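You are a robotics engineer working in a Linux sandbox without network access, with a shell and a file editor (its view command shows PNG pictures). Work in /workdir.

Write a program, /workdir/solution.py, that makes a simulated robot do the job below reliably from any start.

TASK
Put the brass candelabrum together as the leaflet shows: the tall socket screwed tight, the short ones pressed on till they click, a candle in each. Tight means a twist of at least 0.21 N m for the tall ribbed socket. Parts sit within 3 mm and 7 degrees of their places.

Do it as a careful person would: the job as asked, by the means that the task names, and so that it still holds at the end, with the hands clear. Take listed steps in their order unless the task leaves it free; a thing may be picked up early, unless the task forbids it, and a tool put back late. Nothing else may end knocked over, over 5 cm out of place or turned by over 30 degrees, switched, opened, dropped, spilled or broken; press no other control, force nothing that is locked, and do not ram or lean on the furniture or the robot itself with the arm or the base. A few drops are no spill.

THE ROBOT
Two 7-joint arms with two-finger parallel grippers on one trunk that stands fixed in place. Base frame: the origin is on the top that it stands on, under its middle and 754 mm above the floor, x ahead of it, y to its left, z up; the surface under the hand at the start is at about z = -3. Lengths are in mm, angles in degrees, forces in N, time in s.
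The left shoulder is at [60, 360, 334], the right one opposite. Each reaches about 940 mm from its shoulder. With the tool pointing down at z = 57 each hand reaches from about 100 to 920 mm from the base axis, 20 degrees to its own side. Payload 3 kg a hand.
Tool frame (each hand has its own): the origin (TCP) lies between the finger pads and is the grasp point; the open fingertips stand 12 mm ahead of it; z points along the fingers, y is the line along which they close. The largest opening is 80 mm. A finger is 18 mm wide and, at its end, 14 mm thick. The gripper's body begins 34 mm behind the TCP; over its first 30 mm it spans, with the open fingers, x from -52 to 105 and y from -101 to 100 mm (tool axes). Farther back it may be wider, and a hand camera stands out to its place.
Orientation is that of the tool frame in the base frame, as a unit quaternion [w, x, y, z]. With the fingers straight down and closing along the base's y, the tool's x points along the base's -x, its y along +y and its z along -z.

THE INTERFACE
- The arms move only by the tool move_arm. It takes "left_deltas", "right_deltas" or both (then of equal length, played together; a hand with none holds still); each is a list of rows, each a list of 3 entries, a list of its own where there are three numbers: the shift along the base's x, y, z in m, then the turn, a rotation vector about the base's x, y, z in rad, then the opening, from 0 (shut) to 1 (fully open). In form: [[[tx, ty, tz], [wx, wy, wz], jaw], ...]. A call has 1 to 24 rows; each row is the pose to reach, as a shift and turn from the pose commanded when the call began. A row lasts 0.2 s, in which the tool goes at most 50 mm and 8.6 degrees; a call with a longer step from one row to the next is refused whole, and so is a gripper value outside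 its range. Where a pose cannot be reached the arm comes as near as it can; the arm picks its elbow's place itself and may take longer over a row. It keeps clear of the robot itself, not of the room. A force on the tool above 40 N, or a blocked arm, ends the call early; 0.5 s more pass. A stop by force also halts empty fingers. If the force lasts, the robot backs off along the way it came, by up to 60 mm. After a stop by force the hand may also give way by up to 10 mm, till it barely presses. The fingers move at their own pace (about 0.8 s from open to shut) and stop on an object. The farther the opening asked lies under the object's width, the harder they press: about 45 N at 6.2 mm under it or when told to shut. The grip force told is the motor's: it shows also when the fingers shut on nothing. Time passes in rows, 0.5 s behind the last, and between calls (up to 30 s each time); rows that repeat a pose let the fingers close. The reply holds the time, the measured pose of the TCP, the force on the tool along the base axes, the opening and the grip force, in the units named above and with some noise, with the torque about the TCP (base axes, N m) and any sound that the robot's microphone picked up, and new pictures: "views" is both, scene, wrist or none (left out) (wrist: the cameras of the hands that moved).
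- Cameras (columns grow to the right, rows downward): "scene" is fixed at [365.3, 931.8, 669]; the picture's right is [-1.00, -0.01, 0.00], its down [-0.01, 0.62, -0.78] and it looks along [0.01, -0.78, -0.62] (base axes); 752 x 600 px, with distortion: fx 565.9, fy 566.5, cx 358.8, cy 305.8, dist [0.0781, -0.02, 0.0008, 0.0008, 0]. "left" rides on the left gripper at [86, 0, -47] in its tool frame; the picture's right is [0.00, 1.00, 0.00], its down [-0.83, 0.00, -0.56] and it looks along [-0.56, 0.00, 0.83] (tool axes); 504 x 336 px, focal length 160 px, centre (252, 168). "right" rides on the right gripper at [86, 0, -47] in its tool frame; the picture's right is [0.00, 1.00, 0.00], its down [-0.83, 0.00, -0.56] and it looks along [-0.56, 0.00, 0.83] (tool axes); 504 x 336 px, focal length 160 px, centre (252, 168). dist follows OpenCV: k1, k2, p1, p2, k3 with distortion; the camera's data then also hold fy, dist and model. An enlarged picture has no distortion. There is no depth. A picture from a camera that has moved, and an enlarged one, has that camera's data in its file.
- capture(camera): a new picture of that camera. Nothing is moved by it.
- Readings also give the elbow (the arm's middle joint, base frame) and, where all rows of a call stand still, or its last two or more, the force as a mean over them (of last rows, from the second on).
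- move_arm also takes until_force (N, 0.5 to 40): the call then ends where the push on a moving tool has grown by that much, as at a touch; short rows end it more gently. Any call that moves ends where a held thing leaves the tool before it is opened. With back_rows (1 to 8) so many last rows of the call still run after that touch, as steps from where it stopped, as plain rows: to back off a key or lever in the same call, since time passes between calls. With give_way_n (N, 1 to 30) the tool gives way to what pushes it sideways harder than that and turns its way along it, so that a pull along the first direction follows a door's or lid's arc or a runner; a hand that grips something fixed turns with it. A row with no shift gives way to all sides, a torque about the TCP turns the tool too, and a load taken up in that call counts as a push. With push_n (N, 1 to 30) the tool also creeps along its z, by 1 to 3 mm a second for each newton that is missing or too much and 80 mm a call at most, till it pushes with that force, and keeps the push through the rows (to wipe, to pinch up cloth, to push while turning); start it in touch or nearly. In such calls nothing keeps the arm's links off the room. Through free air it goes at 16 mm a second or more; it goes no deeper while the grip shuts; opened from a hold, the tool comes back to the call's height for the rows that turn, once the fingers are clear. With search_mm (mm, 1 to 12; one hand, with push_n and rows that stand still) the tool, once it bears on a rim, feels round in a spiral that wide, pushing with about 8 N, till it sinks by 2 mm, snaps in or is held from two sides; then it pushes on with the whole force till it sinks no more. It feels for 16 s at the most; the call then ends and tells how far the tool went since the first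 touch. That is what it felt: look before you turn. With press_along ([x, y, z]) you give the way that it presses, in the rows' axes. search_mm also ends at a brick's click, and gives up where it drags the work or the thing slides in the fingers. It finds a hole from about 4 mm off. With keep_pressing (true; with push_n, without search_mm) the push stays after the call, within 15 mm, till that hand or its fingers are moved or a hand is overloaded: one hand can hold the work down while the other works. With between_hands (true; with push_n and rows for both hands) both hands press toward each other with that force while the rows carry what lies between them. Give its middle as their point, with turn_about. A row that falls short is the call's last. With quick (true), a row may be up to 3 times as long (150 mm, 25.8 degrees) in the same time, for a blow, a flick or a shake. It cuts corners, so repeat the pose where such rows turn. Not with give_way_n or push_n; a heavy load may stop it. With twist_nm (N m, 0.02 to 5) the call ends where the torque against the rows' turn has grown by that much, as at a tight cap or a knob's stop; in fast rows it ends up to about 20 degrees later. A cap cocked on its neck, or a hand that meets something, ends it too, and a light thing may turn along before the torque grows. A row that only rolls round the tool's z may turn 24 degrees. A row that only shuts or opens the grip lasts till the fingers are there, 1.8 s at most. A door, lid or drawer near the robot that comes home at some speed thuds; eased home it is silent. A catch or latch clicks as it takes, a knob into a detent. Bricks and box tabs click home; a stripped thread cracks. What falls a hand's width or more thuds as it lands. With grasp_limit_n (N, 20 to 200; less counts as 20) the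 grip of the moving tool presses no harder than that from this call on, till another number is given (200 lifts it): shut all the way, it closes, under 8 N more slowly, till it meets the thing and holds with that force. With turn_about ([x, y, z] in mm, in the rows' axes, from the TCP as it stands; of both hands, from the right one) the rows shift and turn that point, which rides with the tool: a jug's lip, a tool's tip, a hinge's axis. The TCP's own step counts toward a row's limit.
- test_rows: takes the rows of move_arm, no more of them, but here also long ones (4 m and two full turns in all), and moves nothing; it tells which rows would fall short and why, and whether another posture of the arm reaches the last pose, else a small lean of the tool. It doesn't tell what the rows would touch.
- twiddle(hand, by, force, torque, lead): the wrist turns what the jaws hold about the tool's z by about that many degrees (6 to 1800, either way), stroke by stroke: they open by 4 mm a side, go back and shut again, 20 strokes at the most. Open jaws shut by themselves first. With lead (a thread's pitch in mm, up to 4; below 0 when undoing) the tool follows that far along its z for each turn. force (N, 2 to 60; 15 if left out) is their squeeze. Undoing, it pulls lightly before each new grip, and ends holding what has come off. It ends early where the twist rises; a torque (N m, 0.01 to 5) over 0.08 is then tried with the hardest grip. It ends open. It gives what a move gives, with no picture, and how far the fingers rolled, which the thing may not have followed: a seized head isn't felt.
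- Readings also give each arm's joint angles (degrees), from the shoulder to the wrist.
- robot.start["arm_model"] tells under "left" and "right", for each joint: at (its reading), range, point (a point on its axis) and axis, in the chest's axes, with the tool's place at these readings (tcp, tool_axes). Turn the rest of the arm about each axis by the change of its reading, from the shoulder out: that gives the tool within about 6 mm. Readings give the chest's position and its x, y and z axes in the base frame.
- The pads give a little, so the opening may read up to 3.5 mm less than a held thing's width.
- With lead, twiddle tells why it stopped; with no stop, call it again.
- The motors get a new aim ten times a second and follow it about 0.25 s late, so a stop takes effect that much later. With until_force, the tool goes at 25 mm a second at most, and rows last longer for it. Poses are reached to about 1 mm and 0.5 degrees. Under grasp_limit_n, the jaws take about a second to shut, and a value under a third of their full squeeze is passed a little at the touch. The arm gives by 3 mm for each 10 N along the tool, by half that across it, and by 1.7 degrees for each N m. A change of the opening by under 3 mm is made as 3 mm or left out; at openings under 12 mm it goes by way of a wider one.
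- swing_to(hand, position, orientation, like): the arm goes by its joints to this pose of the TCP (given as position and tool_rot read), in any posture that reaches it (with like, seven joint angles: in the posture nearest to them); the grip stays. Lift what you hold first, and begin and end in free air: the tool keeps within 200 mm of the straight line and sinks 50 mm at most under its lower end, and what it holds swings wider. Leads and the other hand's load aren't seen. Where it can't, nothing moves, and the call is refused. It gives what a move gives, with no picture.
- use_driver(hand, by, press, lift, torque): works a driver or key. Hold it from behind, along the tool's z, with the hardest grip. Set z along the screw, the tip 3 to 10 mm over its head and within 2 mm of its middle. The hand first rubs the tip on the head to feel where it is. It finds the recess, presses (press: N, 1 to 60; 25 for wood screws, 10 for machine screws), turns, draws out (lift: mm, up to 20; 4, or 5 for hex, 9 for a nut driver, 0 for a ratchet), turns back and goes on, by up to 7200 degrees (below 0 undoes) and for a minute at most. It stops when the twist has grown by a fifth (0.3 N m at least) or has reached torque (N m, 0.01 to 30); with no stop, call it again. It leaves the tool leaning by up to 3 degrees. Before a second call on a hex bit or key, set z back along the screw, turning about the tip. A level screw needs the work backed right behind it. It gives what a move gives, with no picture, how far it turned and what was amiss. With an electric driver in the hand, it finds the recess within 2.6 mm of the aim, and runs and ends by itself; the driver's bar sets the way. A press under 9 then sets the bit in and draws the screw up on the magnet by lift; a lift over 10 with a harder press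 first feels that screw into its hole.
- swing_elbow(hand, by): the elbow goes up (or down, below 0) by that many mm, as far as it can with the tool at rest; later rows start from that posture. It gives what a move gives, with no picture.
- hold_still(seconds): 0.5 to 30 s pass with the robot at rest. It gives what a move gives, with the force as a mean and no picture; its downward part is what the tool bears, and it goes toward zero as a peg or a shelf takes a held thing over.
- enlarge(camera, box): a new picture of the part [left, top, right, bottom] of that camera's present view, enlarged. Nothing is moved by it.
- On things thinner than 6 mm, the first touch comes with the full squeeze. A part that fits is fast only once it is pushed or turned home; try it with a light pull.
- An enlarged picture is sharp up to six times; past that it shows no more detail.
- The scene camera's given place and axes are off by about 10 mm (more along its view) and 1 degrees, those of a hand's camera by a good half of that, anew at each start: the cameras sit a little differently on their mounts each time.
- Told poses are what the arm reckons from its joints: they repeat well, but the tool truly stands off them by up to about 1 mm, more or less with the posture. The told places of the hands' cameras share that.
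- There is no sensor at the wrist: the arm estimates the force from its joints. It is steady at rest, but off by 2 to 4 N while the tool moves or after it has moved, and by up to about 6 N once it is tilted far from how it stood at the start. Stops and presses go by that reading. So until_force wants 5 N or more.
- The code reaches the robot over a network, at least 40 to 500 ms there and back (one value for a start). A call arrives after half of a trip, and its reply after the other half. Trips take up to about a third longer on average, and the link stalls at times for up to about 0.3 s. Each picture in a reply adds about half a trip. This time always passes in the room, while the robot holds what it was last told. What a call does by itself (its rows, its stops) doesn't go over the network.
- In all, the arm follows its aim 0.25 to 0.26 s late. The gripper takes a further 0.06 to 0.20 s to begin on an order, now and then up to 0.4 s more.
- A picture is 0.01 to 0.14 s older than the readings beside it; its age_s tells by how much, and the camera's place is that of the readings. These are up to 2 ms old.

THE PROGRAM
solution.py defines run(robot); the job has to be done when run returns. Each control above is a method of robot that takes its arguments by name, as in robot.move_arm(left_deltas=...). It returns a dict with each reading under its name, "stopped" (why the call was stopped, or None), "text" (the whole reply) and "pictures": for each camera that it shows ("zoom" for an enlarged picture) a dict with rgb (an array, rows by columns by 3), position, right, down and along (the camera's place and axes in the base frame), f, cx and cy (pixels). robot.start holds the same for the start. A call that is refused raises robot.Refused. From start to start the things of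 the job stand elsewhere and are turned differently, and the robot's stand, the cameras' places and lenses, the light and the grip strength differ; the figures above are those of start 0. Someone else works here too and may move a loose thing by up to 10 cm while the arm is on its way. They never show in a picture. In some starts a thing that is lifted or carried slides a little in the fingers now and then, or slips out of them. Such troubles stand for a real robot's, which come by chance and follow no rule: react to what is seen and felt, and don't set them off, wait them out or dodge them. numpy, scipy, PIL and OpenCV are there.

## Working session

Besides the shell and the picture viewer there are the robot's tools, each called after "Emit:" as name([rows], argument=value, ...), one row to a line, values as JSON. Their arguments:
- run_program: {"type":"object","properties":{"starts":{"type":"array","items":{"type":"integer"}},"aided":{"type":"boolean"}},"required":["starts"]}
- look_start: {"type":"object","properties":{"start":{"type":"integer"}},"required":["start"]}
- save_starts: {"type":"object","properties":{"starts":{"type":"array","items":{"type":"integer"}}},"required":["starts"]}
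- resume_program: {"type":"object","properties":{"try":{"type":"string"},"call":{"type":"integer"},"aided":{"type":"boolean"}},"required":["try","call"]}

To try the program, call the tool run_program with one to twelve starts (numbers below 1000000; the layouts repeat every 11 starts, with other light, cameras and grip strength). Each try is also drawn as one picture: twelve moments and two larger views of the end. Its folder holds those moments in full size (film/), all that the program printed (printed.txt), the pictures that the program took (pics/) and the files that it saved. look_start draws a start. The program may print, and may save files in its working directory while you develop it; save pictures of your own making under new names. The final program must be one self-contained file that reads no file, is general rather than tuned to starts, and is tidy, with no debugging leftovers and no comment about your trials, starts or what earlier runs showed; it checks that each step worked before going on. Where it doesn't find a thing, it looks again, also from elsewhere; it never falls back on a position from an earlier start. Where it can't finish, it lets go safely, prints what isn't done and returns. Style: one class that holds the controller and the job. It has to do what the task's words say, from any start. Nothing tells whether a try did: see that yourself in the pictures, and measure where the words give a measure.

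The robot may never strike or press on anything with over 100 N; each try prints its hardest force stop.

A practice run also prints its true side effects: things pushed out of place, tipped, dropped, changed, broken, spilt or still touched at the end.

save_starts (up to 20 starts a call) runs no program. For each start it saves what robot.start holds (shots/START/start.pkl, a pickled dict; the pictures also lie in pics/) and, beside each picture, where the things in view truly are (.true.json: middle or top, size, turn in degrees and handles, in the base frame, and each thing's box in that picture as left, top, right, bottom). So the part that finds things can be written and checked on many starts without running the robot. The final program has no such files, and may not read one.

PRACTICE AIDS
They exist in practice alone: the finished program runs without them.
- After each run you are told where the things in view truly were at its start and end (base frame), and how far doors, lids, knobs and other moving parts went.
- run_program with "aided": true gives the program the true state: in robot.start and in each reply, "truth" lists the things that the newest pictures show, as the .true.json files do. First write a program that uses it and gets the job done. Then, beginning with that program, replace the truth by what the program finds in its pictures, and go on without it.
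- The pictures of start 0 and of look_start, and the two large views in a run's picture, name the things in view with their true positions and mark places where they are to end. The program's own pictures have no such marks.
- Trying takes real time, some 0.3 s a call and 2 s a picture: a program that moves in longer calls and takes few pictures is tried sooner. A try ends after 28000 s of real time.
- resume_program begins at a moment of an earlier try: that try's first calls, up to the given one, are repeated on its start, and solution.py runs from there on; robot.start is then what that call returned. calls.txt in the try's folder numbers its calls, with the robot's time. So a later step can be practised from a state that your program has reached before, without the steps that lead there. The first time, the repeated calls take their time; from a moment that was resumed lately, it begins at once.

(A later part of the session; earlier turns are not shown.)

```bash
cd /workdir; cat dev/lg.py; cat dev/dbg.py; cat dev/tr.sh; cat dev/t_x.py; ls runs | tail; ls runs/034_start24/state; diff src_v27/k_job.py src/k_job.py
```

```text
import sys,re
r,a,b=sys.argv[1],int(sys.argv[2]),int(sys.argv[3]); mv=len(sys.argv)>4
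for l in open(f'/workdir/runs/{r}/log.txt'):
    m=re.match(r'\[(\d+) t\d+ c\d+\] (.*)',l)
    if m and a<=int(m[1])<=b and (mv or not m[2].startswith('  .')):
        t=m[2].replace('  . move_ar ','.').replace('stopped in ','').replace("'stopped': ",'').replace(" hand out of reach, approached as far as the arm can",' SHORT').replace("'",'').replace(', ',' ')
        if mv and sys.argv[4]!='t': t=re.sub(r' T \[.*?\]','',t)
        print(m[1],re.sub(' +',' ',t)[:260])
import pickle, time, os, sys, traceback
np.set_printoptions(precision=2, suppress=True, linewidth=250, legacy="1.25")
_L = open('log.txt', 'w'); _N = [0, 0.0, 0]
def log(*a): print('[%d t%.0f c%.0f]' % (_N[0], _N[1], time.process_time()), *a, file=_L, flush=True)
def bare(v): return Record(**{k: x for k, x in vars(v).items() if k not in ('arm', 'fields', 'blinds')}, hand=v.arm.name, blinds=[(b.kind, b.pose) for b in v.blinds])
def show(tag, views, group, others=(), within=None):
    os.makedirs('dbg', exist_ok=True); ims = []
    for view in views:
        im = np.clip(view.rgb * 1.3, 0, 255).astype(np.uint8)
        for it in group:
            s = scan_edges(it, view, list(others) + list(group), 1.0, within)
            if not s: continue
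            u, v, _ = project(view, s.points)
            for a, b, c in zip(u, v, support(s)): cv2.circle(im, (int(a * 16), int(b * 16)), 14, (0, 255, 0) if c > .4 else (255, 0, 255), -1, cv2.LINE_AA, 4)
        ims.append(im)
    if not ims: return
    h = max(i.shape[0] for i in ims); _N[2] += 1
    name = 'dbg/%04d_%03d_%s' % (_N[0], _N[2], tag.replace(' ', '_'))
    cv2.imwrite(name + '.jpg', np.hstack([np.pad(i, ((0, h - len(i)), (0, 0), (0, 0))) for i in ims])[..., ::-1])
    if h < 400: pickle.dump(dict(views=[Record(**dict(vars(bare(v)), rgb=cv2.imencode('.jpg', v.rgb, [1, 97])[1])) for v in views], group=[(t.kind, t.pose) for t in group], others=[(t.kind, t.pose) for t in others], within=within), open(name + '.pkl', 'wb'))
class Spy:
    def __init__(s, r): s.r = r; s.start = r.start; s.Refused = r.Refused; s.truth = r.start.get('truth')
    def __getattr__(s, name):
        def f(**k):
            try: r = getattr(s.r, name)(**k)
            except s.Refused as e: log('REFUSED', name, e); raise
            finally: _N[0] += 1
            _N[1] = r.get('time_s', _N[1])
            e = {a: str(b).split('; the commanded')[0].replace('the force on the tool changed by as much as was asked', 'touch') for a, b in r.items() if not a.startswith(('left_', 'right_', 'chest')) and a not in ('text', 'truth', 'pictures', 'time_s') and not a.startswith('stopped in') and 'times;' not in a and 'allow' not in a and a != 'stops so far' and b is not None}
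            h = k.get('hand') or ('left' if 'left_deltas' in k else 'right')
            if h + '_position' in r:
                rows = k.get(h + '_deltas', [])
                log('  .', name[:7], h[0], len(rows), {a: b for a, b in k.items() if 'deltas' not in a and a != 'hand'} or '', r[h + '_position'], 'F', r[h + '_force'], 'T', r[h + '_ft_torque'], 'o', r[h + '_opening'], r[h + '_grasp_force'], np.round(r[h + '_joint angles']).astype(int), e or '')
            elif name == 'test_rows' and any('short' in a for a in e): log('  . test', str(e)[:200])
            return r
        return f
log({k: v for k, v in os.environ.items() if 'THREADS' in k})
def save(a, tag):
    os.makedirs('state', exist_ok=True); log('=====', tag)
    pickle.dump({k: v for k, v in vars(a).items() if k != 'robot'}, open('state/%04d.pkl' % _N[0], 'wb'))
def restore(robot, pattern):
    import glob
    j = np.r_[robot.start['left_joint angles'], robot.start['right_joint angles']]
    S = [(f, pickle.load(open(f, 'rb'))) for f in glob.glob('/workdir/runs/%s.pkl' % pattern)]
    f, d = min(S, key=lambda s: np.abs(np.r_[s[1]['arms'][0].joints, s[1]['arms'][1].joints] - j).sum())
    a = Assembler.__new__(Assembler); a.seat = None; a.tried = []; a.searched = []; vars(a).update(d); a.robot = Spy(robot); a.read(robot.start); log('restored', f); _N[0] = int(f[-8:-4])
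    for i in a.things(): i.form = SHAPES[i.kind]
    return a
def guarded(f):
    try: f()
    except Exception as e: log(traceback.format_exc()); raise SystemExit(repr(e))
for d in /workdir/runs/$1_start*; do echo "$(basename $d): $(grep -h 'TROUBLE\|40 N limit\|make room' $d/log.txt | sed 's/ t[0-9]* c[0-9]*\]//; s/TROUBLE the //; s/   \. .*/ FORCE/; s/^\[//; s/ out of the hand//; s/is not where it was/gone/; s/does not sit in its place/nosit/' | tr '\n' ';' | cut -c1-600) end $(tail -1 $d/log.txt | cut -c1-18)"; done
def run(robot):
    a = restore(robot, '027_start24/state/03*'); arm = a.arms[1]; arm.jaw = 38.8; _N[0] = 401
    def T():
        r = a.robot.capture(camera='scene')
        log('R T', [(t['name'], t['centre'], t['yaw']) for t in r.get('truth', []) if 'tall r' in t['name'] or 'foot' in t['name']])
    def go():
        for k in range(12):
            a.read(a.robot.hold_still(seconds=5))
            if arm.opening > 38.2: break
        else: return
        T()
        home = pointing((225.7, -7, 211.7), heading(-arm.pose[:3, 0]), 0)
        for k in range(6):
            a.glide(arm, home @ turn(Z, 7 * k), 3); a.set_jaw(arm, 0)
            begin = arm.pose
            a.play(arm, line(arm.pose, begin @ turn(Z, -40), 1, 4))
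            a.play(arm, line(arm.pose, begin @ turn(Z, 30), 1, 3), twist_nm=(0.15, 0.25)[k % 2], grasp_limit_n=20)
            a.play(arm, [arm.pose] * 5, grasp_limit_n=200)
            a.set_jaw(arm, arm.opening + 9); T()
    guarded(go)
def save(*a): pass
027_start38
027_start40
028_start28
029_start28
030_start28
031_start40
032_start24
033_start24
034_start24
034_start28
0083.pkl
0123.pkl
0157.pkl
0192.pkl
0246.pkl
0275.pkl
0351.pkl
0400.pkl
0732.pkl
0771.pkl
0805.pkl
0843.pkl
0867.pkl
0896.pkl
0933.pkl
1018.pkl
1095.pkl
1172.pkl
1204.pkl
1241.pkl
1302.pkl
1376.pkl
1409.pkl
1442.pkl
1475.pkl
28a29
>                     self.forget(*items)
86,88c87,89
<     def regrasp(self, seat, items):
<         """Grasps a socket that is already caught on its seat and stands it upright; gives that arm."""
<         plan = self.take(self.plans(items, seat.targets, lean=0) or self.plans(items, seat.targets, lean=15, variants=9))
---
>     def screw(self, seat, item):
>         """Screws a socket down in strokes, slow ones near the end, till it is tight; gives the arm that did it."""
>         plan = next(filter(self.reach, self.plans([item], seat.targets, lean=0)), None)
90,112c91,105
<             raise RuntimeError(f"the {seat.kind} cannot be grasped on its seat")
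<         part = plan.item.pose
<         upright = nudged(part, np.r_[0, 0, 0, np.cross(part[:3, 2], Z)])
<         self.play(plan.arm, line(plan.arm.pose, upright @ inverse(plan.arm.grip), 1, 1), until_force=12)
<         return plan.arm
< 
<     def screw(self, arm, seat):
<         """Screws the held socket down, till it bears more than the twist asked for without turning on."""
<         axis, seat.caught = (arm.pose @ arm.grip)[:2, 3], True
<         for _ in range(12):
<             centred = pointing((*axis, arm.pose[2, 3]), heading(-arm.pose[:3, 0]), 0)
<             if apart(arm.pose, centred) > 1.2 or angle_between(arm.pose[:3, 2], -Z) > 2:
<                 self.set_jaw(arm, 46)
<                 self.glide(arm, centred, 2)
<             if self.read(self.robot.twiddle(hand=arm.name, by=540, force=20, torque=1.5 * TIGHT, lead=1.25))["stopped"]:
<                 self.set_jaw(arm, 0)
<                 idle, borne = arm.torque[2], 0
<                 for _ in range(8):
<                     if borne < 1.6 * TIGHT:
<                         self.play(arm, [arm.pose @ turn(Z, 0.35)] * 5)
<                         borne = max(borne, arm.torque[2] - idle)
<                 if borne > 1.2 * TIGHT:
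<                     return
---
>             raise RuntimeError("the tall socket cannot be reached on its seat")
>         arm, model, stopped, seat.caught = plan.arm, plan.arm.model, False, True
>         wound = (arm.joints[6] - model.range[6].mean()) * (model.axis[6] @ model.tool_axes[2]) > 0
>         begin = pointing((*item.pose[:2, 3], arm.pose[2, 3]), heading(-arm.pose[:3, 0]) + STROKE * wound, 0)
>         for gap in item.pose[2, 3] - seat.pose[2, 3] - LEAD * np.arange(30):
>             self.play(arm, line(arm.pose, begin, 2, 8))
>             self.set_jaw(arm, 0)
>             tight = stopped and self.borne_twist(arm) > 1.2 * TIGHT
>             if not tight:
>                 begin = shifted(begin, -LEAD * Z)
>                 stroke = line(arm.pose, begin @ turn(Z, STROKE), 1, 8 if gap > 2 else 1.35)
>                 stopped = self.play(arm, stroke, twist_nm=TIGHT)["stopped"]
>             self.free_fingers(arm)
>             if tight:
>                 return arm
115,117c108,131
<     def press(self, arm, seat):
<         """Presses the held socket down, harder and harder, till it clicks; one that clicked before is pressed home."""
<         least = 30 if seat.caught else 22
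---
>     def borne_twist(self, arm):
>         """Twists on in tiny steps, up to well over the twist asked for, and gives the most that the socket bore."""
>         idle, borne = arm.torque[2], 0
>         for _ in range(8):
>             if borne < 1.6 * TIGHT:
>                 self.play(arm, [arm.pose @ turn(Z, 0.35)] * 5)
>                 borne = max(borne, arm.torque[2] - idle)
>         return borne
> 
>     def free_fingers(self, arm):
>         """Opens the fingers; a pad that clings to the socket holds them back, and gives in to a light, steady pull."""
>         self.set_jaw(arm, arm.opening + 10)
>         for _ in range(60):
>             if arm.opening < arm.jaw - 1:
>                 self.play(arm, [arm.pose] * 6, push_n=12, press_along=Z.tolist())
> 
>     def press(self, seat, item):
>         """Presses on a socket's rim, harder and harder, till it clicks and is home; gives the arm that did it."""
>         plans = self.touches(item, carry(item.pose, item.form.height * Z), (0, -6, 6, -12, 12), 0 * Z)
>         plan = next(filter(self.reach, sorted(plans, key=lambda plan: plan.cost + abs(plan.way.lean))), None)
>         if not plan:
>             raise RuntimeError("the short socket cannot be reached on its seat")
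>         arm, least = plan.arm, 30 if seat.caught else 22
>         self.glide(arm, frame(arm.pose[:3, 3] - 3 * Z, plan.tool[:3, :3]), 0.7, until_force=5)
123c137
<             self.glide(arm, shifted(arm.pose, -4 * Z), 0.3, until_force=6)
---
>             self.glide(arm, shifted(arm.pose, -4 * Z), 0.3, until_force=5)
124a139
>         self.glide(arm, shifted(arm.pose, 20 * Z), 5)
126a142
>         return arm
141c157
<         """Looks whether a seat holds its part, first with this arm from where it is; a part that sits amiss is loose."""
---
>         """Looks whether a seat holds its part, first with this arm from where it is; one that sits amiss is loose."""
171,172d186
<         arm = self.regrasp(seat, there) if seat.caught else self.fetch(seat)
<         self.seat = seat
173a188
>             arm, self.seat = self.fetch(seat), seat
175,181c190,193
<         try:
<             if "socket" in seat.kind:
<                 (self.screw if seat.kind == "tall socket" else self.press)(arm, seat)
<                 seat.fast = True
<         finally:
<             if arm.held:
<                 self.let_go(arm)
---
>             there = [self.let_go(arm)]
>         if "socket" in seat.kind:
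>             self.seat = seat
>             arm, seat.fast = (self.screw if seat.kind == "tall socket" else self.press)(seat, there[0]), True
```

```bash
cd /workdir; ls runs/034_start28/state; grep -n "twist_nm" runs/034_start28/log.txt | head -3; grep -n "twist_nm" runs/034_start28/log.txt | tail -1
```

```text
0112.pkl
0159.pkl
0239.pkl
0274.pkl
0309.pkl
0346.pkl
0380.pkl
0758.pkl
0796.pkl
0833.pkl
0870.pkl
0922.pkl
1008.pkl
1088.pkl
1164.pkl
1244.pkl
1319.pkl
1352.pkl
1389.pkl
1426.pkl
334:[419 t573 c96]   . move_ar r 12 {'twist_nm': 0.21} [229.1, 119.4, 207.9] F [0.2, 3.8, -1.0] T [0.01, -0.03, -0.04] o 30.0 25.0 [ 28   5  42 134  -5  42 -57] 
338:[423 t580 c96]   . move_ar r 12 {'twist_nm': 0.21} [228.4, 118.9, 209.2] F [-1.1, -1.3, -1.7] T [0.05, -0.18, 0.09] o 29.4 25.0 [  24    5   47  134   -5   42 -135] {'stopped': 'stopped in row 3 (right hand): the torque grew by the amount asked'}
350:[435 t600 c96]   . move_ar r 12 {'twist_nm': 0.21} [228.4, 119.2, 207.9] F [-1.6, -2.7, -0.8] T [0.26, -0.15, 0.03] o 30.0 24.8 [ 26   5  44 134  -5  42 -98] {'stopped': 'stopped in row 8 (right hand): the torque grew by the amount asked'}
638:[723 t1190 c97]   . move_ar r 24 {'twist_nm': 0.21} [229.6, 118.6, 199.4] F [-1.4, -4.5, -1.2] T [0.39, -0.12, -0.06] o 29.4 25.1 [  26    6   45  135   -7   41 -126] {'stopped': 'stopped in row 18 (right hand): the torque grew by the amount asked'}
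```

```bash
cd /workdir; python3 dev/lg.py 034_start28 405 450 t | grep -v identify | cut -c1-200; echo ...; python3 dev/lg.py 034_start28 700 760 t | cut -c1-200
```

```text
405 .r 2 [230.6 118.8 220.6] F [-0.1 -1.9 -1.6] T [0.09 0.17 -0.32] o 29.4 25.2 [ 17 29 41 112 30 83 -135] 
406 .r 5 [231.0 119.3 215.6] F [-0.9 -2.6 -1.4] T [0.02 0.13 -0.3] o 29.4 25.5 [ 17 30 41 112 30 82 -135] 
406 off [ 0.18 0.14 11.83 -0.32 -0. 0.1 ]
407 .r 7 {until_force: 7} [230.8 119.5 208.5] F [-2.4 -1.9 1.2] T [0.05 -0.19 -0.19] o 29.4 24.7 [ 17 30 41 112 29 82 -135] {row 7 (right hand): touch}
407 end [-0.02 0.34 4.73 -0.16 0.16 0.14]
408 .r 3 [230.8 119.5 208.5] F [-2.5 -1.8 0.9] T [-0.05 -0.23 -0.2] o 38.3 0.0 [ 17 30 41 112 29 82 -135] 
409 .r 6 [265.2 120.4 229.1] F [-2.0 -3.0 -1.3] T [-0.14 0.28 -0.28] o 38.3 0.1 [ 16 31 40 107 27 87 -134] 
409 plan tall socket right 1.8 [228.72 119.41 209.71] z [-0. -0. -1.] x [ 0.69 0.72 -0. ] lean 0 to [230.24 118.88 157.66] [0. 0. 1.]
411 .r 11 [264.9 84.7 288.6] F [-1.5 -1.9 -1.8] T [0.07 -0.02 -0.08] o 38.3 0.0 [ 20 -10 44 134 9 54 -168] 
413 .r 6 {until_force: 12} [228.4 119.7 243.2] F [0.2 -2.7 -1.0] T [0.25 -0.07 -0.05] o 38.3 0.0 [ 22 0 49 132 0 48 -156] 
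414 refit [ 0.35 -0.7 -0.83 0.06 -0.16 0. ]
415 .r 1 [229.5 118.4 243.7] F [-1.5 -2.6 0.4] T [0.13 -0.13 -0.13] o 38.3 0.0 [ 22 0 49 133 0 47 -156] 
416 .r 9 {until_force: 8} [229.3 119.1 208.4] F [-0.5 -3.7 0.2] T [0.23 -0.05 0.24] o 38.3 0.0 [ 22 5 48 134 -6 43 -152] 
417 .r 1 [229.1 118.9 208.2] F [-1.3 -3.8 -0.3] T [0.26 -0.21 0.22] o 38.3 0.2 [ 22 5 48 134 -6 42 -151] 
418 .r 3 [229.1 118.9 208.2] F [-1.1 -3.9 -0.1] T [0.29 -0.19 0.23] o 30.0 25.5 [ 22 5 48 134 -6 42 -151] 
419 .r 12 {twist_nm: 0.21} [229.1 119.4 207.9] F [0.2 3.8 -1.0] T [0.01 -0.03 -0.04] o 30.0 25.0 [ 28 5 42 134 -5 42 -57] 
420 .r 3 [228.9 119.6 207.8] F [-0.5 -2.6 -1.1] T [0.13 -0.01 -0.08] o 39.9 0.1 [ 28 5 42 134 -5 42 -57] 
421 .r 12 [229.6 117.5 209.2] F [-1.0 -2.7 -1.9] T [0.21 -0.3 -0.24] o 39.9 0.1 [ 23 5 48 135 -4 42 -154] 
422 .r 3 [228.6 118.6 209.3] F [-2.3 -0.1 -1.1] T [0.31 -0.33 -0.19] o 29.4 25.2 [ 23 5 48 134 -5 42 -153] 
423 .r 12 {twist_nm: 0.21} [228.4 118.9 209.2] F [-1.1 -1.3 -1.7] T [0.05 -0.18 0.09] o 29.4 25.0 [ 24 5 47 134 -5 42 -135] {row 3 (right hand): the torque grew by the amount asked}
424 .r 3 [228.4 118.9 209.2] F [-1.7 -1.7 -1.9] T [0.07 -0.18 0.08] o 39.3 0.1 [ 24 5 47 134 -5 42 -135] 
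425 .r 3 [229.0 118.0 208.1] F [-1.1 -4.1 -1.5] T [0.4 -0.09 -0.07] o 39.3 0.0 [ 23 5 48 135 -5 42 -152] 
426 .r 3 [228.7 118.4 208.1] F [-1.8 -1.6 -1.2] T [0.43 -0.04 -0.1] o 30.0 24.8 [ 23 5 48 134 -5 42 -152] 
427 .r 5 [228.7 118.4 208.1] F [-1.2 -3.6 -0.8] T [0.52 -0.1 -0.1] o 30.0 24.9 [ 23 5 48 134 -5 42 -152] 
428 .r 5 [228.7 118.4 208.1] F [-0.9 -3.7 -0.8] T [0.5 -0.09 -0.12] o 30.0 24.8 [ 23 5 48 134 -5 42 -152] 
429 .r 5 [228.6 118.4 208.1] F [-1.2 -3.2 -1.0] T [0.45 -0.16 -0.1] o 30.0 25.2 [ 23 5 48 134 -5 42 -151] 
430 .r 5 [228.6 118.4 208.1] F [-1.7 -3.7 -0.9] T [0.5 -0.2 -0.07] o 30.0 24.9 [ 23 5 48 134 -5 42 -151] 
431 .r 5 [228.6 118.4 208.1] F [-2.2 -3.2 -0.4] T [0.5 -0.28 -0.08] o 30.0 25.1 [ 23 5 48 134 -5 42 -150] 
432 .r 5 [228.6 118.4 208.1] F [-2.1 -3.4 -0.3] T [0.51 -0.29 -0.09] o 30.0 24.4 [ 23 5 48 134 -5 42 -150] 
433 .r 5 [228.6 118.4 208.1] F [-1.4 -3.2 -1.0] T [0.4 -0.24 -0.12] o 30.0 25.2 [ 23 5 48 134 -5 42 -150] 
434 .r 5 [228.6 118.4 208.1] F [-1.4 -3.5 -1.2] T [0.39 -0.26 -0.16] o 30.0 24.7 [ 23 5 47 134 -5 42 -149] 
435 .r 12 {twist_nm: 0.21} [228.4 119.2 207.9] F [-1.6 -2.7 -0.8] T [0.26 -0.15 0.03] o 30.0 24.8 [ 26 5 44 134 -5 42 -98] {row 8 (right hand): the torque grew by the amount asked}
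436 .r 3 [228.4 119.2 207.9] F [-1.1 -3.4 -1.0] T [0.27 -0.17 0.01] o 39.9 0.0 [ 26 5 44 134 -5 42 -98] 
437 .r 7 [229.8 118.5 207.2] F [-1.1 -3.0 -0.4] T [0.15 -0.1 -0.05] o 39.9 0.1 [ 23 5 47 134 -6 42 -152] 
438 .r 3 [229.1 119.1 207.3] F [-1.0 -3.5 -1.3] T [0.22 -0.08 -0.01] o 29.7 24.4 [ 23 5 47 134 -6 42 -152] 
439 .r 5 [229.1 119.1 207.3] F [-0.3 -3.2 -0.9] T [0.17 -0.07 0.0] o 29.7 24.9 [ 23 5 47 134 -6 42 -151] 
440 .r 5 [229.1 119.1 207.3] F [-0.4 -3.2 -0.9] T [0.18 -0.07 -0.02] o 29.7 25.7 [ 23 5 47 134 -6 42 -151] 
441 .r 5 [229.1 119.1 207.3] F [-0.4 -3.2 -0.9] T [0.2 -0.05 0.07] o 29.7 25.1 [ 23 5 47 134 -6 42 -151] 
442 .r 5 [229.1 119.1 207.3] F [-0.5 -3.3 -0.8] T [0.12 -0.08 0.02] o 29.7 24.8 [ 23 5 47 134 -6 42 -150] 
443 .r 5 [229.1 119.1 207.3] F [-0.5 -3.2 -0.9] T [0.1 -0.08 0.01] o 29.7 25.0 [ 23 5 47 134 -6 42 -150] 
444 .r 5 [229.1 119.1 207.3] F [-0.4 -2.9 -1.5] T [0.08 -0.1 0.05] o 29.7 25.2 [ 23 5 47 134 -6 42 -150] 
445 .r 5 [229.1 119.1 207.3] F [-1.5 -2.7 -1.3] T [0.09 -0.17 0.05] o 29.7 25.0 [ 23 5 47 134 -6 42 -149] 
446 .r 5 [229.1 119.1 207.3] F [-1.1 -3.2 -1.4] T [0.11 -0.07 0.08] o 29.7 25.4 [ 23 5 47 134 -6 42 -149] 
447 .r 12 {twist_nm: 0.21} [229.1 119.5 207.0] F [0.2 2.1 0.8] T [0.09 -0.06 -0.07] o 29.7 25.4 [ 29 5 41 134 -5 42 -57] 
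448 .r 3 [229.1 119.5 207.0] F [-1.1 -3.8 1.1] T [0.16 0.0 -0.07] o 39.9 0.0 [ 29 5 41 134 -5 42 -57] 
449 .r 12 [228.9 117.9 207.4] F [-0.9 -1.5 -0.8] T [0.08 -0.1 -0.15] o 39.9 0.1 [ 24 5 47 135 -6 42 -152] 
450 .r 3 [228.5 118.2 207.4] F [-1.9 1.7 -0.8] T [0.05 -0.07 -0.17] o 30.0 25.1 [ 24 5 47 135 -6 42 -152] 
...
700 .r 7 [229.0 118.2 200.0] F [-1.5 -3.5 0.6] T [0.01 -0.3 0.02] o 39.9 0.0 [ 24 6 47 135 -7 41 -151] 
701 .r 3 [229.0 118.3 200.1] F [-1.3 -3.0 0.3] T [0.06 -0.28 0.03] o 30.0 25.5 [ 24 6 47 135 -7 41 -151] 
702 .r 5 [229.0 118.3 200.1] F [-1.3 -2.8 0.1] T [-0.01 -0.19 0.0] o 30.0 24.9 [ 24 6 47 135 -7 41 -151] 
703 .r 5 [229.0 118.3 200.1] F [-1.5 -2.8 0.1] T [-0.02 -0.2 0.01] o 30.0 25.4 [ 24 6 47 135 -7 41 -151] 
704 .r 5 [229.0 118.3 200.1] F [-1.9 -2.8 0.2] T [0.06 -0.27 0.05] o 30.0 24.7 [ 24 6 47 135 -7 41 -150] 
705 .r 5 [229.0 118.3 200.1] F [-2.0 -3.0 0.1] T [0.1 -0.28 0.05] o 30.0 25.0 [ 24 6 47 135 -7 41 -150] 
706 .r 5 [229.0 118.3 200.1] F [-2.0 -3.0 0.0] T [0.11 -0.25 -0.01] o 30.0 25.3 [ 24 6 47 135 -7 41 -150] 
707 .r 5 [229.0 118.3 200.1] F [-2.4 -3.4 -0.6] T [0.18 -0.31 -0.04] o 30.0 25.0 [ 24 6 47 135 -7 41 -149] 
708 .r 5 [229.0 118.3 200.1] F [-3.0 -4.5 0.0] T [0.24 -0.25 -0.02] o 30.0 25.0 [ 24 6 47 135 -7 41 -149] 
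709 .r 5 [229.0 118.3 200.1] F [-3.7 -4.5 -0.3] T [0.21 -0.46 -0.1] o 30.0 24.8 [ 24 6 47 135 -7 41 -148] 
710 .r 24 {twist_nm: 0.21} [228.8 118.6 200.0] F [-2.7 -3.5 -0.8] T [0.31 -0.22 -0.01] o 30.0 24.8 [ 26 6 44 135 -6 41 -116] 
711 .r 24 {twist_nm: 0.21} [228.8 118.8 199.8] F [-0.6 -3.1 -0.3] T [0.19 0.0 0.06] o 30.0 25.3 [ 28 6 43 135 -6 41 -102] {row 12 (right hand): the torque grew by the amount asked}
712 .r 3 [228.8 118.8 199.8] F [-0.9 -3.0 -0.4] T [0.18 0.01 0.13] o 39.9 0.1 [ 28 6 43 135 -6 41 -102] 
713 .r 7 [228.9 119.0 199.8] F [-2.5 -3.3 -1.1] T [0.18 -0.27 0.01] o 39.9 0.0 [ 24 6 47 135 -7 41 -151] 
714 .r 3 [229.6 118.6 199.5] F [-1.7 -4.6 -1.2] T [0.08 -0.38 -0.05] o 29.4 24.7 [ 24 6 47 135 -7 41 -151] 
715 .r 5 [229.6 118.6 199.5] F [-3.2 -3.6 -0.4] T [0.13 -0.39 -0.05] o 29.4 25.2 [ 24 6 47 135 -7 41 -150] 
716 .r 5 [229.6 118.6 199.5] F [-3.3 -3.3 -0.6] T [0.11 -0.39 -0.03] o 29.4 25.2 [ 24 6 47 135 -7 41 -150] 
717 .r 5 [229.6 118.6 199.5] F [-3.3 -3.5 -0.3] T [0.15 -0.39 0.0] o 29.4 24.7 [ 24 6 47 135 -7 41 -150] 
718 .r 5 [229.6 118.6 199.5] F [-3.5 -3.1 -0.2] T [0.14 -0.4 -0.02] o 29.4 24.8 [ 24 6 47 135 -7 41 -150] 
719 .r 5 [229.6 118.6 199.5] F [-3.1 -3.4 -0.7] T [0.18 -0.36 -0.03] o 29.4 24.9 [ 24 6 47 135 -7 41 -149] 
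720 .r 5 [229.6 118.6 199.5] F [-2.4 -2.8 -0.5] T [0.11 -0.28 0.0] o 29.4 24.7 [ 24 6 47 135 -7 41 -149] 
721 .r 5 [229.6 118.6 199.4] F [-2.3 -2.8 -0.6] T [0.11 -0.34 0.04] o 29.4 25.1 [ 24 6 47 135 -7 41 -149] 
722 .r 5 [229.6 118.6 199.4] F [-2.7 -2.9 -0.1] T [0.14 -0.3 0.01] o 29.4 25.0 [ 24 6 47 135 -7 41 -148] 
723 .r 24 {twist_nm: 0.21} [229.6 118.6 199.4] F [-1.4 -4.5 -1.2] T [0.39 -0.12 -0.06] o 29.4 25.1 [ 26 6 45 135 -7 41 -126] {row 18 (right hand): the torque grew by the amount asked}
724 .r 3 [229.6 118.6 199.3] F [-1.6 -4.3 -1.1] T [0.39 -0.13 -0.01] o 39.3 0.0 [ 26 6 45 135 -7 41 -126] 
725 .r 4 [228.6 119.0 199.7] F [-1.2 -4.0 -0.9] T [0.39 -0.24 -0.14] o 39.3 0.0 [ 24 6 47 135 -7 41 -151] 
726 .r 3 [229.3 118.8 199.9] F [1.3 -4.7 1.2] T [0.22 -0.26 -0.19] o 29.0 25.0 [ 24 6 47 135 -7 41 -151] 
727 .r 5 [229.3 118.8 199.9] F [-0.6 -3.8 -0.1] T [0.25 -0.25 0.02] o 29.0 25.3 [ 24 6 47 135 -7 41 -151] 
728 .r 5 [229.3 118.8 199.9] F [-0.8 -3.9 -0.4] T [0.26 -0.24 -0.03] o 29.0 25.4 [ 24 6 47 135 -7 41 -151] 
729 .r 5 [229.3 118.8 199.9] F [-0.7 -3.8 -0.5] T [0.23 -0.23 0.01] o 29.0 25.2 [ 24 6 47 135 -7 41 -150] 
730 .r 5 [229.3 118.8 199.9] F [-0.8 -3.8 -0.6] T [0.22 -0.22 -0.03] o 29.0 25.3 [ 24 6 47 135 -7 41 -150] 
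731 .r 5 [229.3 118.8 199.9] F [-0.7 -3.4 -0.5] T [0.2 -0.12 0.1] o 29.0 24.5 [ 24 6 47 135 -7 41 -149] 
732 .r 5 [229.3 118.8 199.9] F [-0.8 -3.4 -0.5] T [0.21 -0.13 0.08] o 29.0 25.3 [ 24 6 47 135 -7 41 -149] 
733 .r 5 [229.3 118.8 199.9] F [-0.5 -3.2 -0.6] T [0.21 -0.11 0.09] o 29.0 24.5 [ 24 6 47 135 -7 41 -149] 
734 .r 5 [229.3 118.8 199.9] F [-0.4 -3.2 -0.7] T [0.14 -0.22 0.15] o 29.0 25.1 [ 24 6 47 134 -7 42 -149] 
735 .r 3 [229.3 118.8 199.9] F [-0.5 -3.1 -0.9] T [0.15 -0.17 -0.07] o 39.3 0.0 [ 24 6 47 134 -7 42 -148] 
736 .r 1 [229.3 118.8 199.9] F [-0.5 -3.1 -0.9] T [0.15 -0.18 -0.08] o 39.3 0.0 [ 24 6 47 134 -7 42 -148] 
737 check tall socket 0.77 [-1.38 -0.84 -0.47 -0.12 -0.02 -0. ]
739 .r 24 [549.5 -231.6 297.0] F [-0.8 -3.5 -0.8] T [0.38 0.13 -0.1] o 39.3 0.1 [ -5 -4 21 129 -4 57 -74] 
740 .r 18 [429.4 -659.6 420.7] F [-1.7 -2.1 -1.9] T [0.09 -0.11 0.05] o 39.3 0.1 [-39 -15 0 122 0 73 1] 
742 .l 19 [326.9 118.7 187.0] F [-0.1 1.7 -0.5] T [-0.35 0.08 0.02] o 52.1 0.1 [ 21 -4 14 145 19 66 22] 
744 .l 3 [327.2 151.0 187.9] F [0.3 0.1 0.7] T [-0.11 -0.07 0.02] o 52.1 0.0 [ 19 -7 12 148 18 66 19] 
747 .l 6 [326.8 86.2 186.4] F [0.6 0.4 -0.7] T [-0.3 0.32 -0.02] o 52.1 0.1 [ 22 -1 16 142 20 65 25] 
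749 .l 3 [326.6 119.0 186.9] F [0.3 -0.5 -0.5] T [0.01 0.01 -0.21] o 52.1 0.1 [ 20 -4 14 145 19 66 22] 
751 .l 13 [230.1 -35.2 176.5] F [0.3 2.3 -2.2] T [0.21 0.14 -0.06] o 52.1 0.2 [ 46 29 30 110 -23 101 -2] 
753 .l 3 [263.0 -35.2 177.1] F [-0.6 1.1 -0.2] T [-0.06 -0.03 -0.13] o 52.1 0.1 [ 45 30 29 107 -25 102 -5] 
756 .l 7 [209.4 -18.2 201.1] F [0.7 1.3 -2.8] T [0.45 -0.06 -0.03] o 52.1 0.0 [ 45 23 32 114 -20 102 -2] 
758 .l 4 [230.1 -34.5 176.0] F [1.0 1.8 -0.5] T [0.06 0.19 0.09] o 52.1 0.2 [ 46 29 30 110 -22 102 -2] 
758 pegs [-0.28 -1.07 -2.04 0. 0. 0.61]
758 pegs [-0.22 -1.17 -1.29 0. -0. 1.24]
758 ===== pan
758 plan pan right 8.4 [268.14 338.75 18.92] z [-0.25 0.07 -0.97] x [-0.93 0.25 0.26] lean 15 to [142.12 166.15 108.66] [ 0. -0. 1.]
759  . swing_e l 0 {by: 200} [230.0 -34.6 176.4] F [0.5 2.4 -1.2] T [0.1 0.16 0.06] o 52.1 0.0 [ 60 26 15 110 -18 99 -7] {left SHORT: row 1}
```

```bash
cd /workdir; ls runs/034_start28; cat runs/034_start28/printed.txt; sed -n 725,736p runs/034_start28/calls.txt | cut -c1-300; cat dev/q3.py
```

```text
calls.txt
dbg
film
film.png
log.txt
pics
printed.txt
solution.py
state
725 1193.4 s move_arm
726 1195.0 s move_arm
727 1196.5 s move_arm
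728 1198.1 s move_arm
729 1199.7 s move_arm
730 1201.2 s move_arm
731 1202.8 s move_arm
732 1204.3 s move_arm
733 1205.9 s move_arm
734 1207.5 s move_arm
735 1208.8 s move_arm
736 1209.7 s move_arm
import re,glob,numpy as np
np.set_printoptions(precision=1,suppress=True,linewidth=200)
def P(l):
    m=re.search(r'(\[[-\d., ]*\]) F (\[[^\]]*\]) T (\[[^\]]*\]) o (\S+) (\S+)',l)
    return [np.squeeze(np.array(re.findall(r"-?[\d.]+",x),float)) for x in m.groups()] if m else None
for f in sorted(glob.glob('/workdir/runs/0*/log.txt')):
    L=[l for l in open(f) if P(l)]
    idx=[i for i,l in enumerate(L) if 'twiddle' in l]
    if not idx: continue
    s=f[14:26].ljust(12); c=P(L[idx[0]-1]); s+=' g%2.0f'%c[4]
    for i in idx[:6]:
        p=P(L[i]); s+=' | %s%.0f d%.1f F%.0f'%('*'*('rose' in L[i]),p[3],np.linalg.norm((p[0]-c[0])[:2]),np.linalg.norm((p[1]-c[1])[:2]))
    j=next((j for j in range(idx[-1]+2,min(idx[-1]+20,len(L)-1)) if P(L[j])[3]>33),None)
    if j:
        a,b,d=P(L[j-1]),P(L[j]),P(L[j+1]); s+=' || o %.1f short %.1f shift %.1f Fz %.0f'%(a[3],a[3]+9-b[3],np.linalg.norm((b[0]-a[0])[:2]),d[1][2])
    print(s)
```

```bash
cd /workdir; python3 dev/lg.py 034_start24 670 715 t | cut -c1-200
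```

```text
670 .l 5 [226.0 -6.7 207.8] F [0.5 -0.3 1.5] T [0.12 -0.06 0.21] o 29.4 26.2 [ 30 -16 38 154 15 40 59] 
671 .l 5 [226.0 -6.7 207.8] F [0.5 -0.3 0.6] T [0.13 -0.12 0.25] o 29.4 26.1 [ 30 -16 38 154 15 40 59] 
672 .l 5 [226.0 -6.7 207.8] F [0.4 -0.4 0.5] T [0.13 -0.12 0.28] o 29.4 26.1 [ 30 -16 38 154 15 40 59] 
673 .l 5 [226.0 -6.7 207.8] F [-0.1 -0.6 0.2] T [0.17 -0.08 0.3] o 29.4 26.3 [ 30 -16 37 154 15 40 58] 
674 .l 5 [226.0 -6.7 207.8] F [-0.2 -1.0 0.2] T [0.21 -0.12 0.34] o 29.4 26.3 [ 30 -16 37 154 15 40 58] 
675 .l 24 {twist_nm: 0.21} [226.1 -6.6 207.7] F [0.5 -1.1 -1.2] T [0.11 -0.07 0.22] o 29.4 26.6 [ 35 -15 32 154 13 40 28] 
676 .l 24 {twist_nm: 0.21} [226.1 -6.6 207.6] F [0.2 -1.2 -2.7] T [0.17 -0.24 0.32] o 29.4 26.3 [ 39 -15 28 154 10 40 -3] 
677 .l 21 {twist_nm: 0.21} [226.2 -6.6 207.6] F [-0.2 0.5 1.0] T [0.15 -0.15 0.45] o 29.4 26.4 [ 40 -15 27 154 10 40 -7] {row 4 (left hand): the torque grew by the amount asked}
678 .l 3 [226.0 -7.0 206.5] F [0.7 -1.4 1.7] T [0.2 -0.11 0.37] o 39.7 0.1 [ 40 -14 27 154 10 40 -7] 
679 .l 9 [226.7 -6.4 207.8] F [-0.5 -0.4 0.0] T [0.25 -0.32 0.33] o 39.7 0.1 [ 30 -16 38 154 15 41 61] 
680 .l 3 [226.7 -6.7 207.9] F [-1.2 -2.1 -0.2] T [0.24 -0.35 0.37] o 29.4 25.9 [ 30 -16 38 154 15 40 61] 
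681 .l 5 [226.7 -6.7 207.9] F [-1.3 -1.1 0.2] T [0.28 -0.25 0.26] o 29.4 26.1 [ 30 -16 38 154 15 40 60] 
682 .l 5 [226.7 -6.7 207.9] F [-1.2 -1.0 0.1] T [0.25 -0.22 0.26] o 29.4 25.4 [ 30 -16 38 154 15 40 60] 
683 .l 5 [226.7 -6.7 207.9] F [-1.0 -0.7 0.3] T [0.23 -0.23 0.23] o 29.4 26.4 [ 30 -16 38 154 15 40 60] 
684 .l 5 [226.7 -6.7 207.9] F [-0.6 -0.6 -0.5] T [0.17 -0.21 0.29] o 29.4 25.8 [ 30 -16 37 154 15 40 59] 
685 .l 5 [226.7 -6.7 207.9] F [-0.5 -0.5 -0.6] T [0.21 -0.24 0.26] o 29.4 26.2 [ 30 -16 37 154 15 40 59] 
686 .l 5 [226.7 -6.7 207.9] F [-0.5 -0.7 0.7] T [0.3 -0.23 0.3] o 29.4 25.9 [ 30 -16 37 154 15 40 59] 
687 .l 5 [226.7 -6.7 207.9] F [0.1 -1.0 0.4] T [0.27 -0.18 0.24] o 29.4 25.9 [ 30 -16 37 154 15 40 58] 
688 .l 5 [226.7 -6.7 207.9] F [0.1 -0.9 0.6] T [0.26 -0.16 0.24] o 29.4 26.4 [ 30 -16 37 154 15 40 58] 
689 .l 24 {twist_nm: 0.21} [226.6 -6.8 207.9] F [0.5 -0.6 0.4] T [0.07 -0.1 0.26] o 29.4 26.4 [ 35 -15 32 154 13 40 28] 
690 .l 24 {twist_nm: 0.21} [226.8 -7.4 208.0] F [0.0 0.3 1.2] T [-0.1 -0.06 0.26] o 30.1 26.1 [ 36 -15 31 154 12 40 21] {row 7 (left hand): the torque grew by the amount asked}
691 .l 3 [226.8 -7.4 208.0] F [-0.1 0.7 1.2] T [-0.14 -0.07 0.34] o 40.0 0.1 [ 36 -15 31 154 12 40 21] 
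692 .l 6 [226.7 -7.1 207.3] F [0.1 -0.7 -0.1] T [0.02 -0.26 0.25] o 40.0 0.0 [ 30 -16 38 154 15 40 61] 
693 .l 3 [226.7 -6.7 207.3] F [0.0 1.4 0.7] T [0.12 -0.23 0.13] o 29.4 25.9 [ 30 -16 38 154 15 40 61] 
694 .l 5 [226.7 -6.7 207.3] F [0.3 -0.9 0.4] T [0.06 -0.2 0.31] o 29.4 26.3 [ 30 -16 38 154 15 40 61] 
695 .l 5 [226.7 -6.7 207.3] F [0.3 -1.1 0.4] T [0.02 -0.17 0.31] o 29.4 26.1 [ 30 -16 38 154 15 40 61] 
696 .l 5 [226.7 -6.7 207.3] F [0.2 -1.3 0.2] T [0.01 -0.18 0.35] o 29.4 25.7 [ 30 -16 37 154 15 40 60] 
697 .l 5 [226.7 -6.7 207.3] F [0.3 -1.2 0.5] T [0.04 -0.22 0.32] o 29.4 26.1 [ 30 -16 37 154 15 40 60] 
698 .l 5 [226.7 -6.7 207.3] F [0.2 -1.2 0.6] T [0.01 -0.18 0.32] o 29.4 25.8 [ 30 -16 37 154 15 40 60] 
699 .l 5 [226.7 -6.7 207.3] F [0.4 -1.2 0.4] T [0.0 -0.19 0.32] o 29.4 25.7 [ 30 -16 37 154 15 40 59] 
700 .l 5 [226.7 -6.7 207.3] F [0.3 -1.2 0.5] T [0.0 -0.19 0.29] o 29.4 25.5 [ 30 -16 37 154 15 40 59] 
701 .l 5 [226.7 -6.7 207.3] F [0.4 -1.2 0.6] T [0.01 -0.2 0.3] o 29.4 25.5 [ 30 -16 37 154 15 40 59] 
702 .l 24 {twist_nm: 0.21} [226.7 -6.8 207.2] F [0.4 0.7 1.5] T [0.11 -0.23 0.04] o 29.4 26.2 [ 32 -16 35 154 14 40 48] {row 11 (left hand): the torque grew by the amount asked}
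703 .l 3 [226.7 -6.8 207.2] F [0.1 0.4 1.3] T [0.08 -0.25 0.27] o 39.4 0.1 [ 32 -16 35 154 14 40 48] 
704 .l 2 [226.3 -6.8 207.8] F [-0.1 -0.7 0.4] T [0.05 -0.2 0.23] o 39.4 0.0 [ 30 -16 38 154 15 40 61] 
705 .l 3 [226.3 -6.7 207.4] F [-0.6 0.0 0.6] T [0.07 -0.16 0.18] o 29.8 25.5 [ 30 -16 38 154 15 40 61] 
706 .l 5 [226.3 -6.7 207.4] F [-0.4 -0.4 0.6] T [0.04 -0.16 0.41] o 29.8 26.2 [ 30 -16 38 154 15 40 61] 
707 .l 5 [226.3 -6.7 207.4] F [-0.3 -0.4 0.7] T [0.05 -0.15 0.42] o 29.8 25.9 [ 30 -16 38 154 15 40 61] 
708 .l 5 [226.3 -6.7 207.4] F [-0.4 -0.4 0.3] T [0.05 -0.2 0.49] o 29.8 25.9 [ 30 -16 38 154 15 40 60] 
709 .l 5 [226.3 -6.7 207.4] F [-0.4 -0.4 0.3] T [0.03 -0.21 0.44] o 29.8 25.7 [ 30 -16 37 154 15 40 60] 
710 .l 5 [226.3 -6.7 207.4] F [-0.1 -0.3 0.4] T [0.01 -0.21 0.47] o 29.8 26.0 [ 30 -16 37 154 15 40 60] 
711 .l 5 [226.3 -6.7 207.4] F [0.1 -0.3 0.6] T [-0.03 -0.19 0.55] o 29.8 26.0 [ 30 -16 37 154 15 40 59] 
712 .l 3 [226.3 -6.7 207.3] F [0.3 0.2 0.8] T [-0.03 -0.19 0.22] o 40.0 0.1 [ 30 -16 37 154 15 40 59] 
713 .l 1 [226.3 -6.7 207.3] F [0.3 0.1 0.9] T [-0.02 -0.19 0.23] o 40.0 0.0 [ 30 -16 37 154 15 40 59] 
714 check tall socket 0.75 [ 0.58 0.1 -0.46 -0.15 -0.06 -0. ]
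```

```bash
cd /workdir; python3 dev/q3.py | cut -c1-170; python3 dev/lg.py 033_start24 400 450 t | cut -c1-210
```

```text
013_start2/l g 0 | 45 d1.4 F1 | *45 d0.6 F1 | *46 d0.1 F0 || o 29.4 short -2.2 shift 0.0 Fz -0
014_start2/l g43 | 45 d0.3 F2 | *45 d0.5 F1 || o 29.4 short 0.3 shift 0.0 Fz -2
014_start5/l g26 | 45 d0.1 F2 | *45 d0.5 F2 || o 29.4 short 0.0 shift 0.1 Fz -0
014_start8/l g32 | 46 d1.0 F2 | *46 d1.2 F3 || o 29.1 short 0.0 shift 0.1 Fz 0
017_start22/ g35 | 47 d0.4 F5 | *46 d0.3 F5 || o 29.4 short 0.0 shift 0.0 Fz -0
017_start27/ g34 | 46 d0.4 F1 | *46 d0.6 F0 || o 29.1 short 0.0 shift 0.0 Fz -0
017_start29/ g29 | 45 d0.2 F1 | *46 d2.1 F2 || o 29.6 short 0.0 shift 0.0 Fz -1
017_start31/ g27 | 29 d0.5 F2 | 45 d7.8 F1 | *46 d6.1 F1 || o 29.4 short -0.1 shift 0.0 Fz 1
017_start32/ g39 | 47 d0.3 F1 | *46 d0.4 F2 || o 29.3 short 0.1 shift 0.1 Fz -1
026_start27/ g 0 | 46 d0.5 F1 | 47 d0.7 F1 | *47 d1.4 F2 | *46 d4.9 F1 || o 29.1 short 0.0 shift 0.0 Fz -0
026_start29/ g28 | 45 d0.6 F3 | 46 d0.7 F3 | *45 d0.3 F3 || o 29.1 short 0.1 shift 0.0 Fz 0
027_start22/ g 0 | 45 d0.9 F1 | 45 d0.6 F1 | *45 d0.7 F0 || o 29.4 short 0.0 shift 0.0 Fz -0
027_start23/ g31 | 46 d0.3 F3 | 45 d1.6 F2 | *45 d0.4 F3 || o 29.4 short -0.2 shift 0.0 Fz -1
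027_start24/ g26 | 46 d1.2 F1 | 45 d0.0 F0 | *43 d3.3 F11 || o 29.8 short 2.0 shift 3.6 Fz -37
027_start25/ g26 | 46 d0.4 F2 | 46 d0.7 F2 | *46 d0.3 F1 || o 29.8 short 0.0 shift 0.0 Fz 1
027_start26/ g30 | 46 d0.4 F1 | 47 d0.1 F2 | *46 d0.2 F1 || o 29.1 short 0.1 shift 0.0 Fz -1
027_start28/ g25 | 46 d0.1 F3 | 46 d0.3 F2 | *46 d2.0 F2 || o 29.4 short 0.1 shift 0.0 Fz -4
027_start30/ g42 | 46 d0.6 F2 | 46 d0.4 F2 | *45 d0.4 F2 || o 29.4 short -0.2 shift 0.0 Fz 0
027_start31/ g28 | 45 d3.4 F2 | 46 d3.1 F2 | *46 d2.6 F3 || o 29.9 short -0.1 shift 0.0 Fz 0
027_start32/ g39 | 45 d0.1 F2 | 45 d0.2 F1 | *45 d0.2 F3 || o 29.3 short 0.1 shift 0.0 Fz 0
027_start38/ g31 | 46 d0.2 F3 | 45 d1.0 F3 | *45 d1.1 F3 || o 29.4 short 0.0 shift 0.0 Fz -1
027_start40/ g24 | 46 d0.9 F0 | 46 d0.9 F1 | *46 d0.7 F2 || o 29.1 short -0.1 shift 0.0 Fz -3
402  . hold_st r 0 {seconds: 5} [228.7 -9.0 211.6] F [8.7 -3.6 1.2] T [-0.09 -0.06 0.03] o 37.1 0.0 [ 37 -17 29 155 12 43 -6] 
403  . hold_st r 0 {seconds: 5} [228.6 -9.0 211.6] F [8.3 -3.6 1.1] T [-0.12 -0.06 -0.01] o 37.1 0.0 [ 37 -17 29 155 12 43 -6] 
404  . hold_st r 0 {seconds: 5} [228.6 -9.0 211.6] F [8.1 -3.6 1.1] T [-0.11 -0.07 -0.03] o 37.1 0.1 [ 37 -17 29 155 12 43 -6] 
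405  . hold_st r 0 {seconds: 5} [228.5 -9.0 211.6] F [7.8 -3.6 1.1] T [-0.13 -0.08 -0.05] o 37.1 0.0 [ 37 -17 29 155 12 43 -6] 
406  . hold_st r 0 {seconds: 5} [228.4 -9.0 211.6] F [7.7 -3.6 1.2] T [-0.12 -0.08 -0.08] o 37.1 0.1 [ 37 -17 29 155 12 43 -6] 
407  . hold_st r 0 {seconds: 5} [228.4 -9.0 211.6] F [7.4 -3.5 1.1] T [-0.12 -0.08 -0.07] o 37.1 0.1 [ 37 -17 29 155 12 43 -6] 
408  . hold_st r 0 {seconds: 5} [228.4 -9.0 211.6] F [7.2 -3.4 1.0] T [-0.13 -0.08 -0.04] o 37.1 0.1 [ 37 -17 29 155 12 43 -6] 
409  . hold_st r 0 {seconds: 5} [228.3 -9.0 211.6] F [7.1 -3.4 0.9] T [-0.11 -0.08 -0.04] o 37.4 0.1 [ 37 -17 29 155 12 43 -6] 
410  . hold_st r 0 {seconds: 5} [228.3 -8.9 211.6] F [6.8 -3.4 1.1] T [-0.13 -0.11 -0.02] o 37.4 0.0 [ 37 -17 29 155 12 43 -6] 
411  . hold_st r 0 {seconds: 5} [227.8 -8.8 211.6] F [6.7 -3.2 1.2] T [-0.11 -0.09 -0.05] o 37.4 0.0 [ 37 -17 29 155 12 43 -6] 
412  . hold_st r 0 {seconds: 5} [227.8 -8.8 211.6] F [6.5 -3.2 1.2] T [-0.13 -0.09 -0.03] o 37.4 0.0 [ 37 -17 29 155 12 43 -6] 
413  . hold_st r 0 {seconds: 5} [227.7 -8.8 211.6] F [6.3 -3.0 1.2] T [-0.12 -0.1 -0.06] o 37.4 0.0 [ 37 -17 29 155 12 43 -6] 
```

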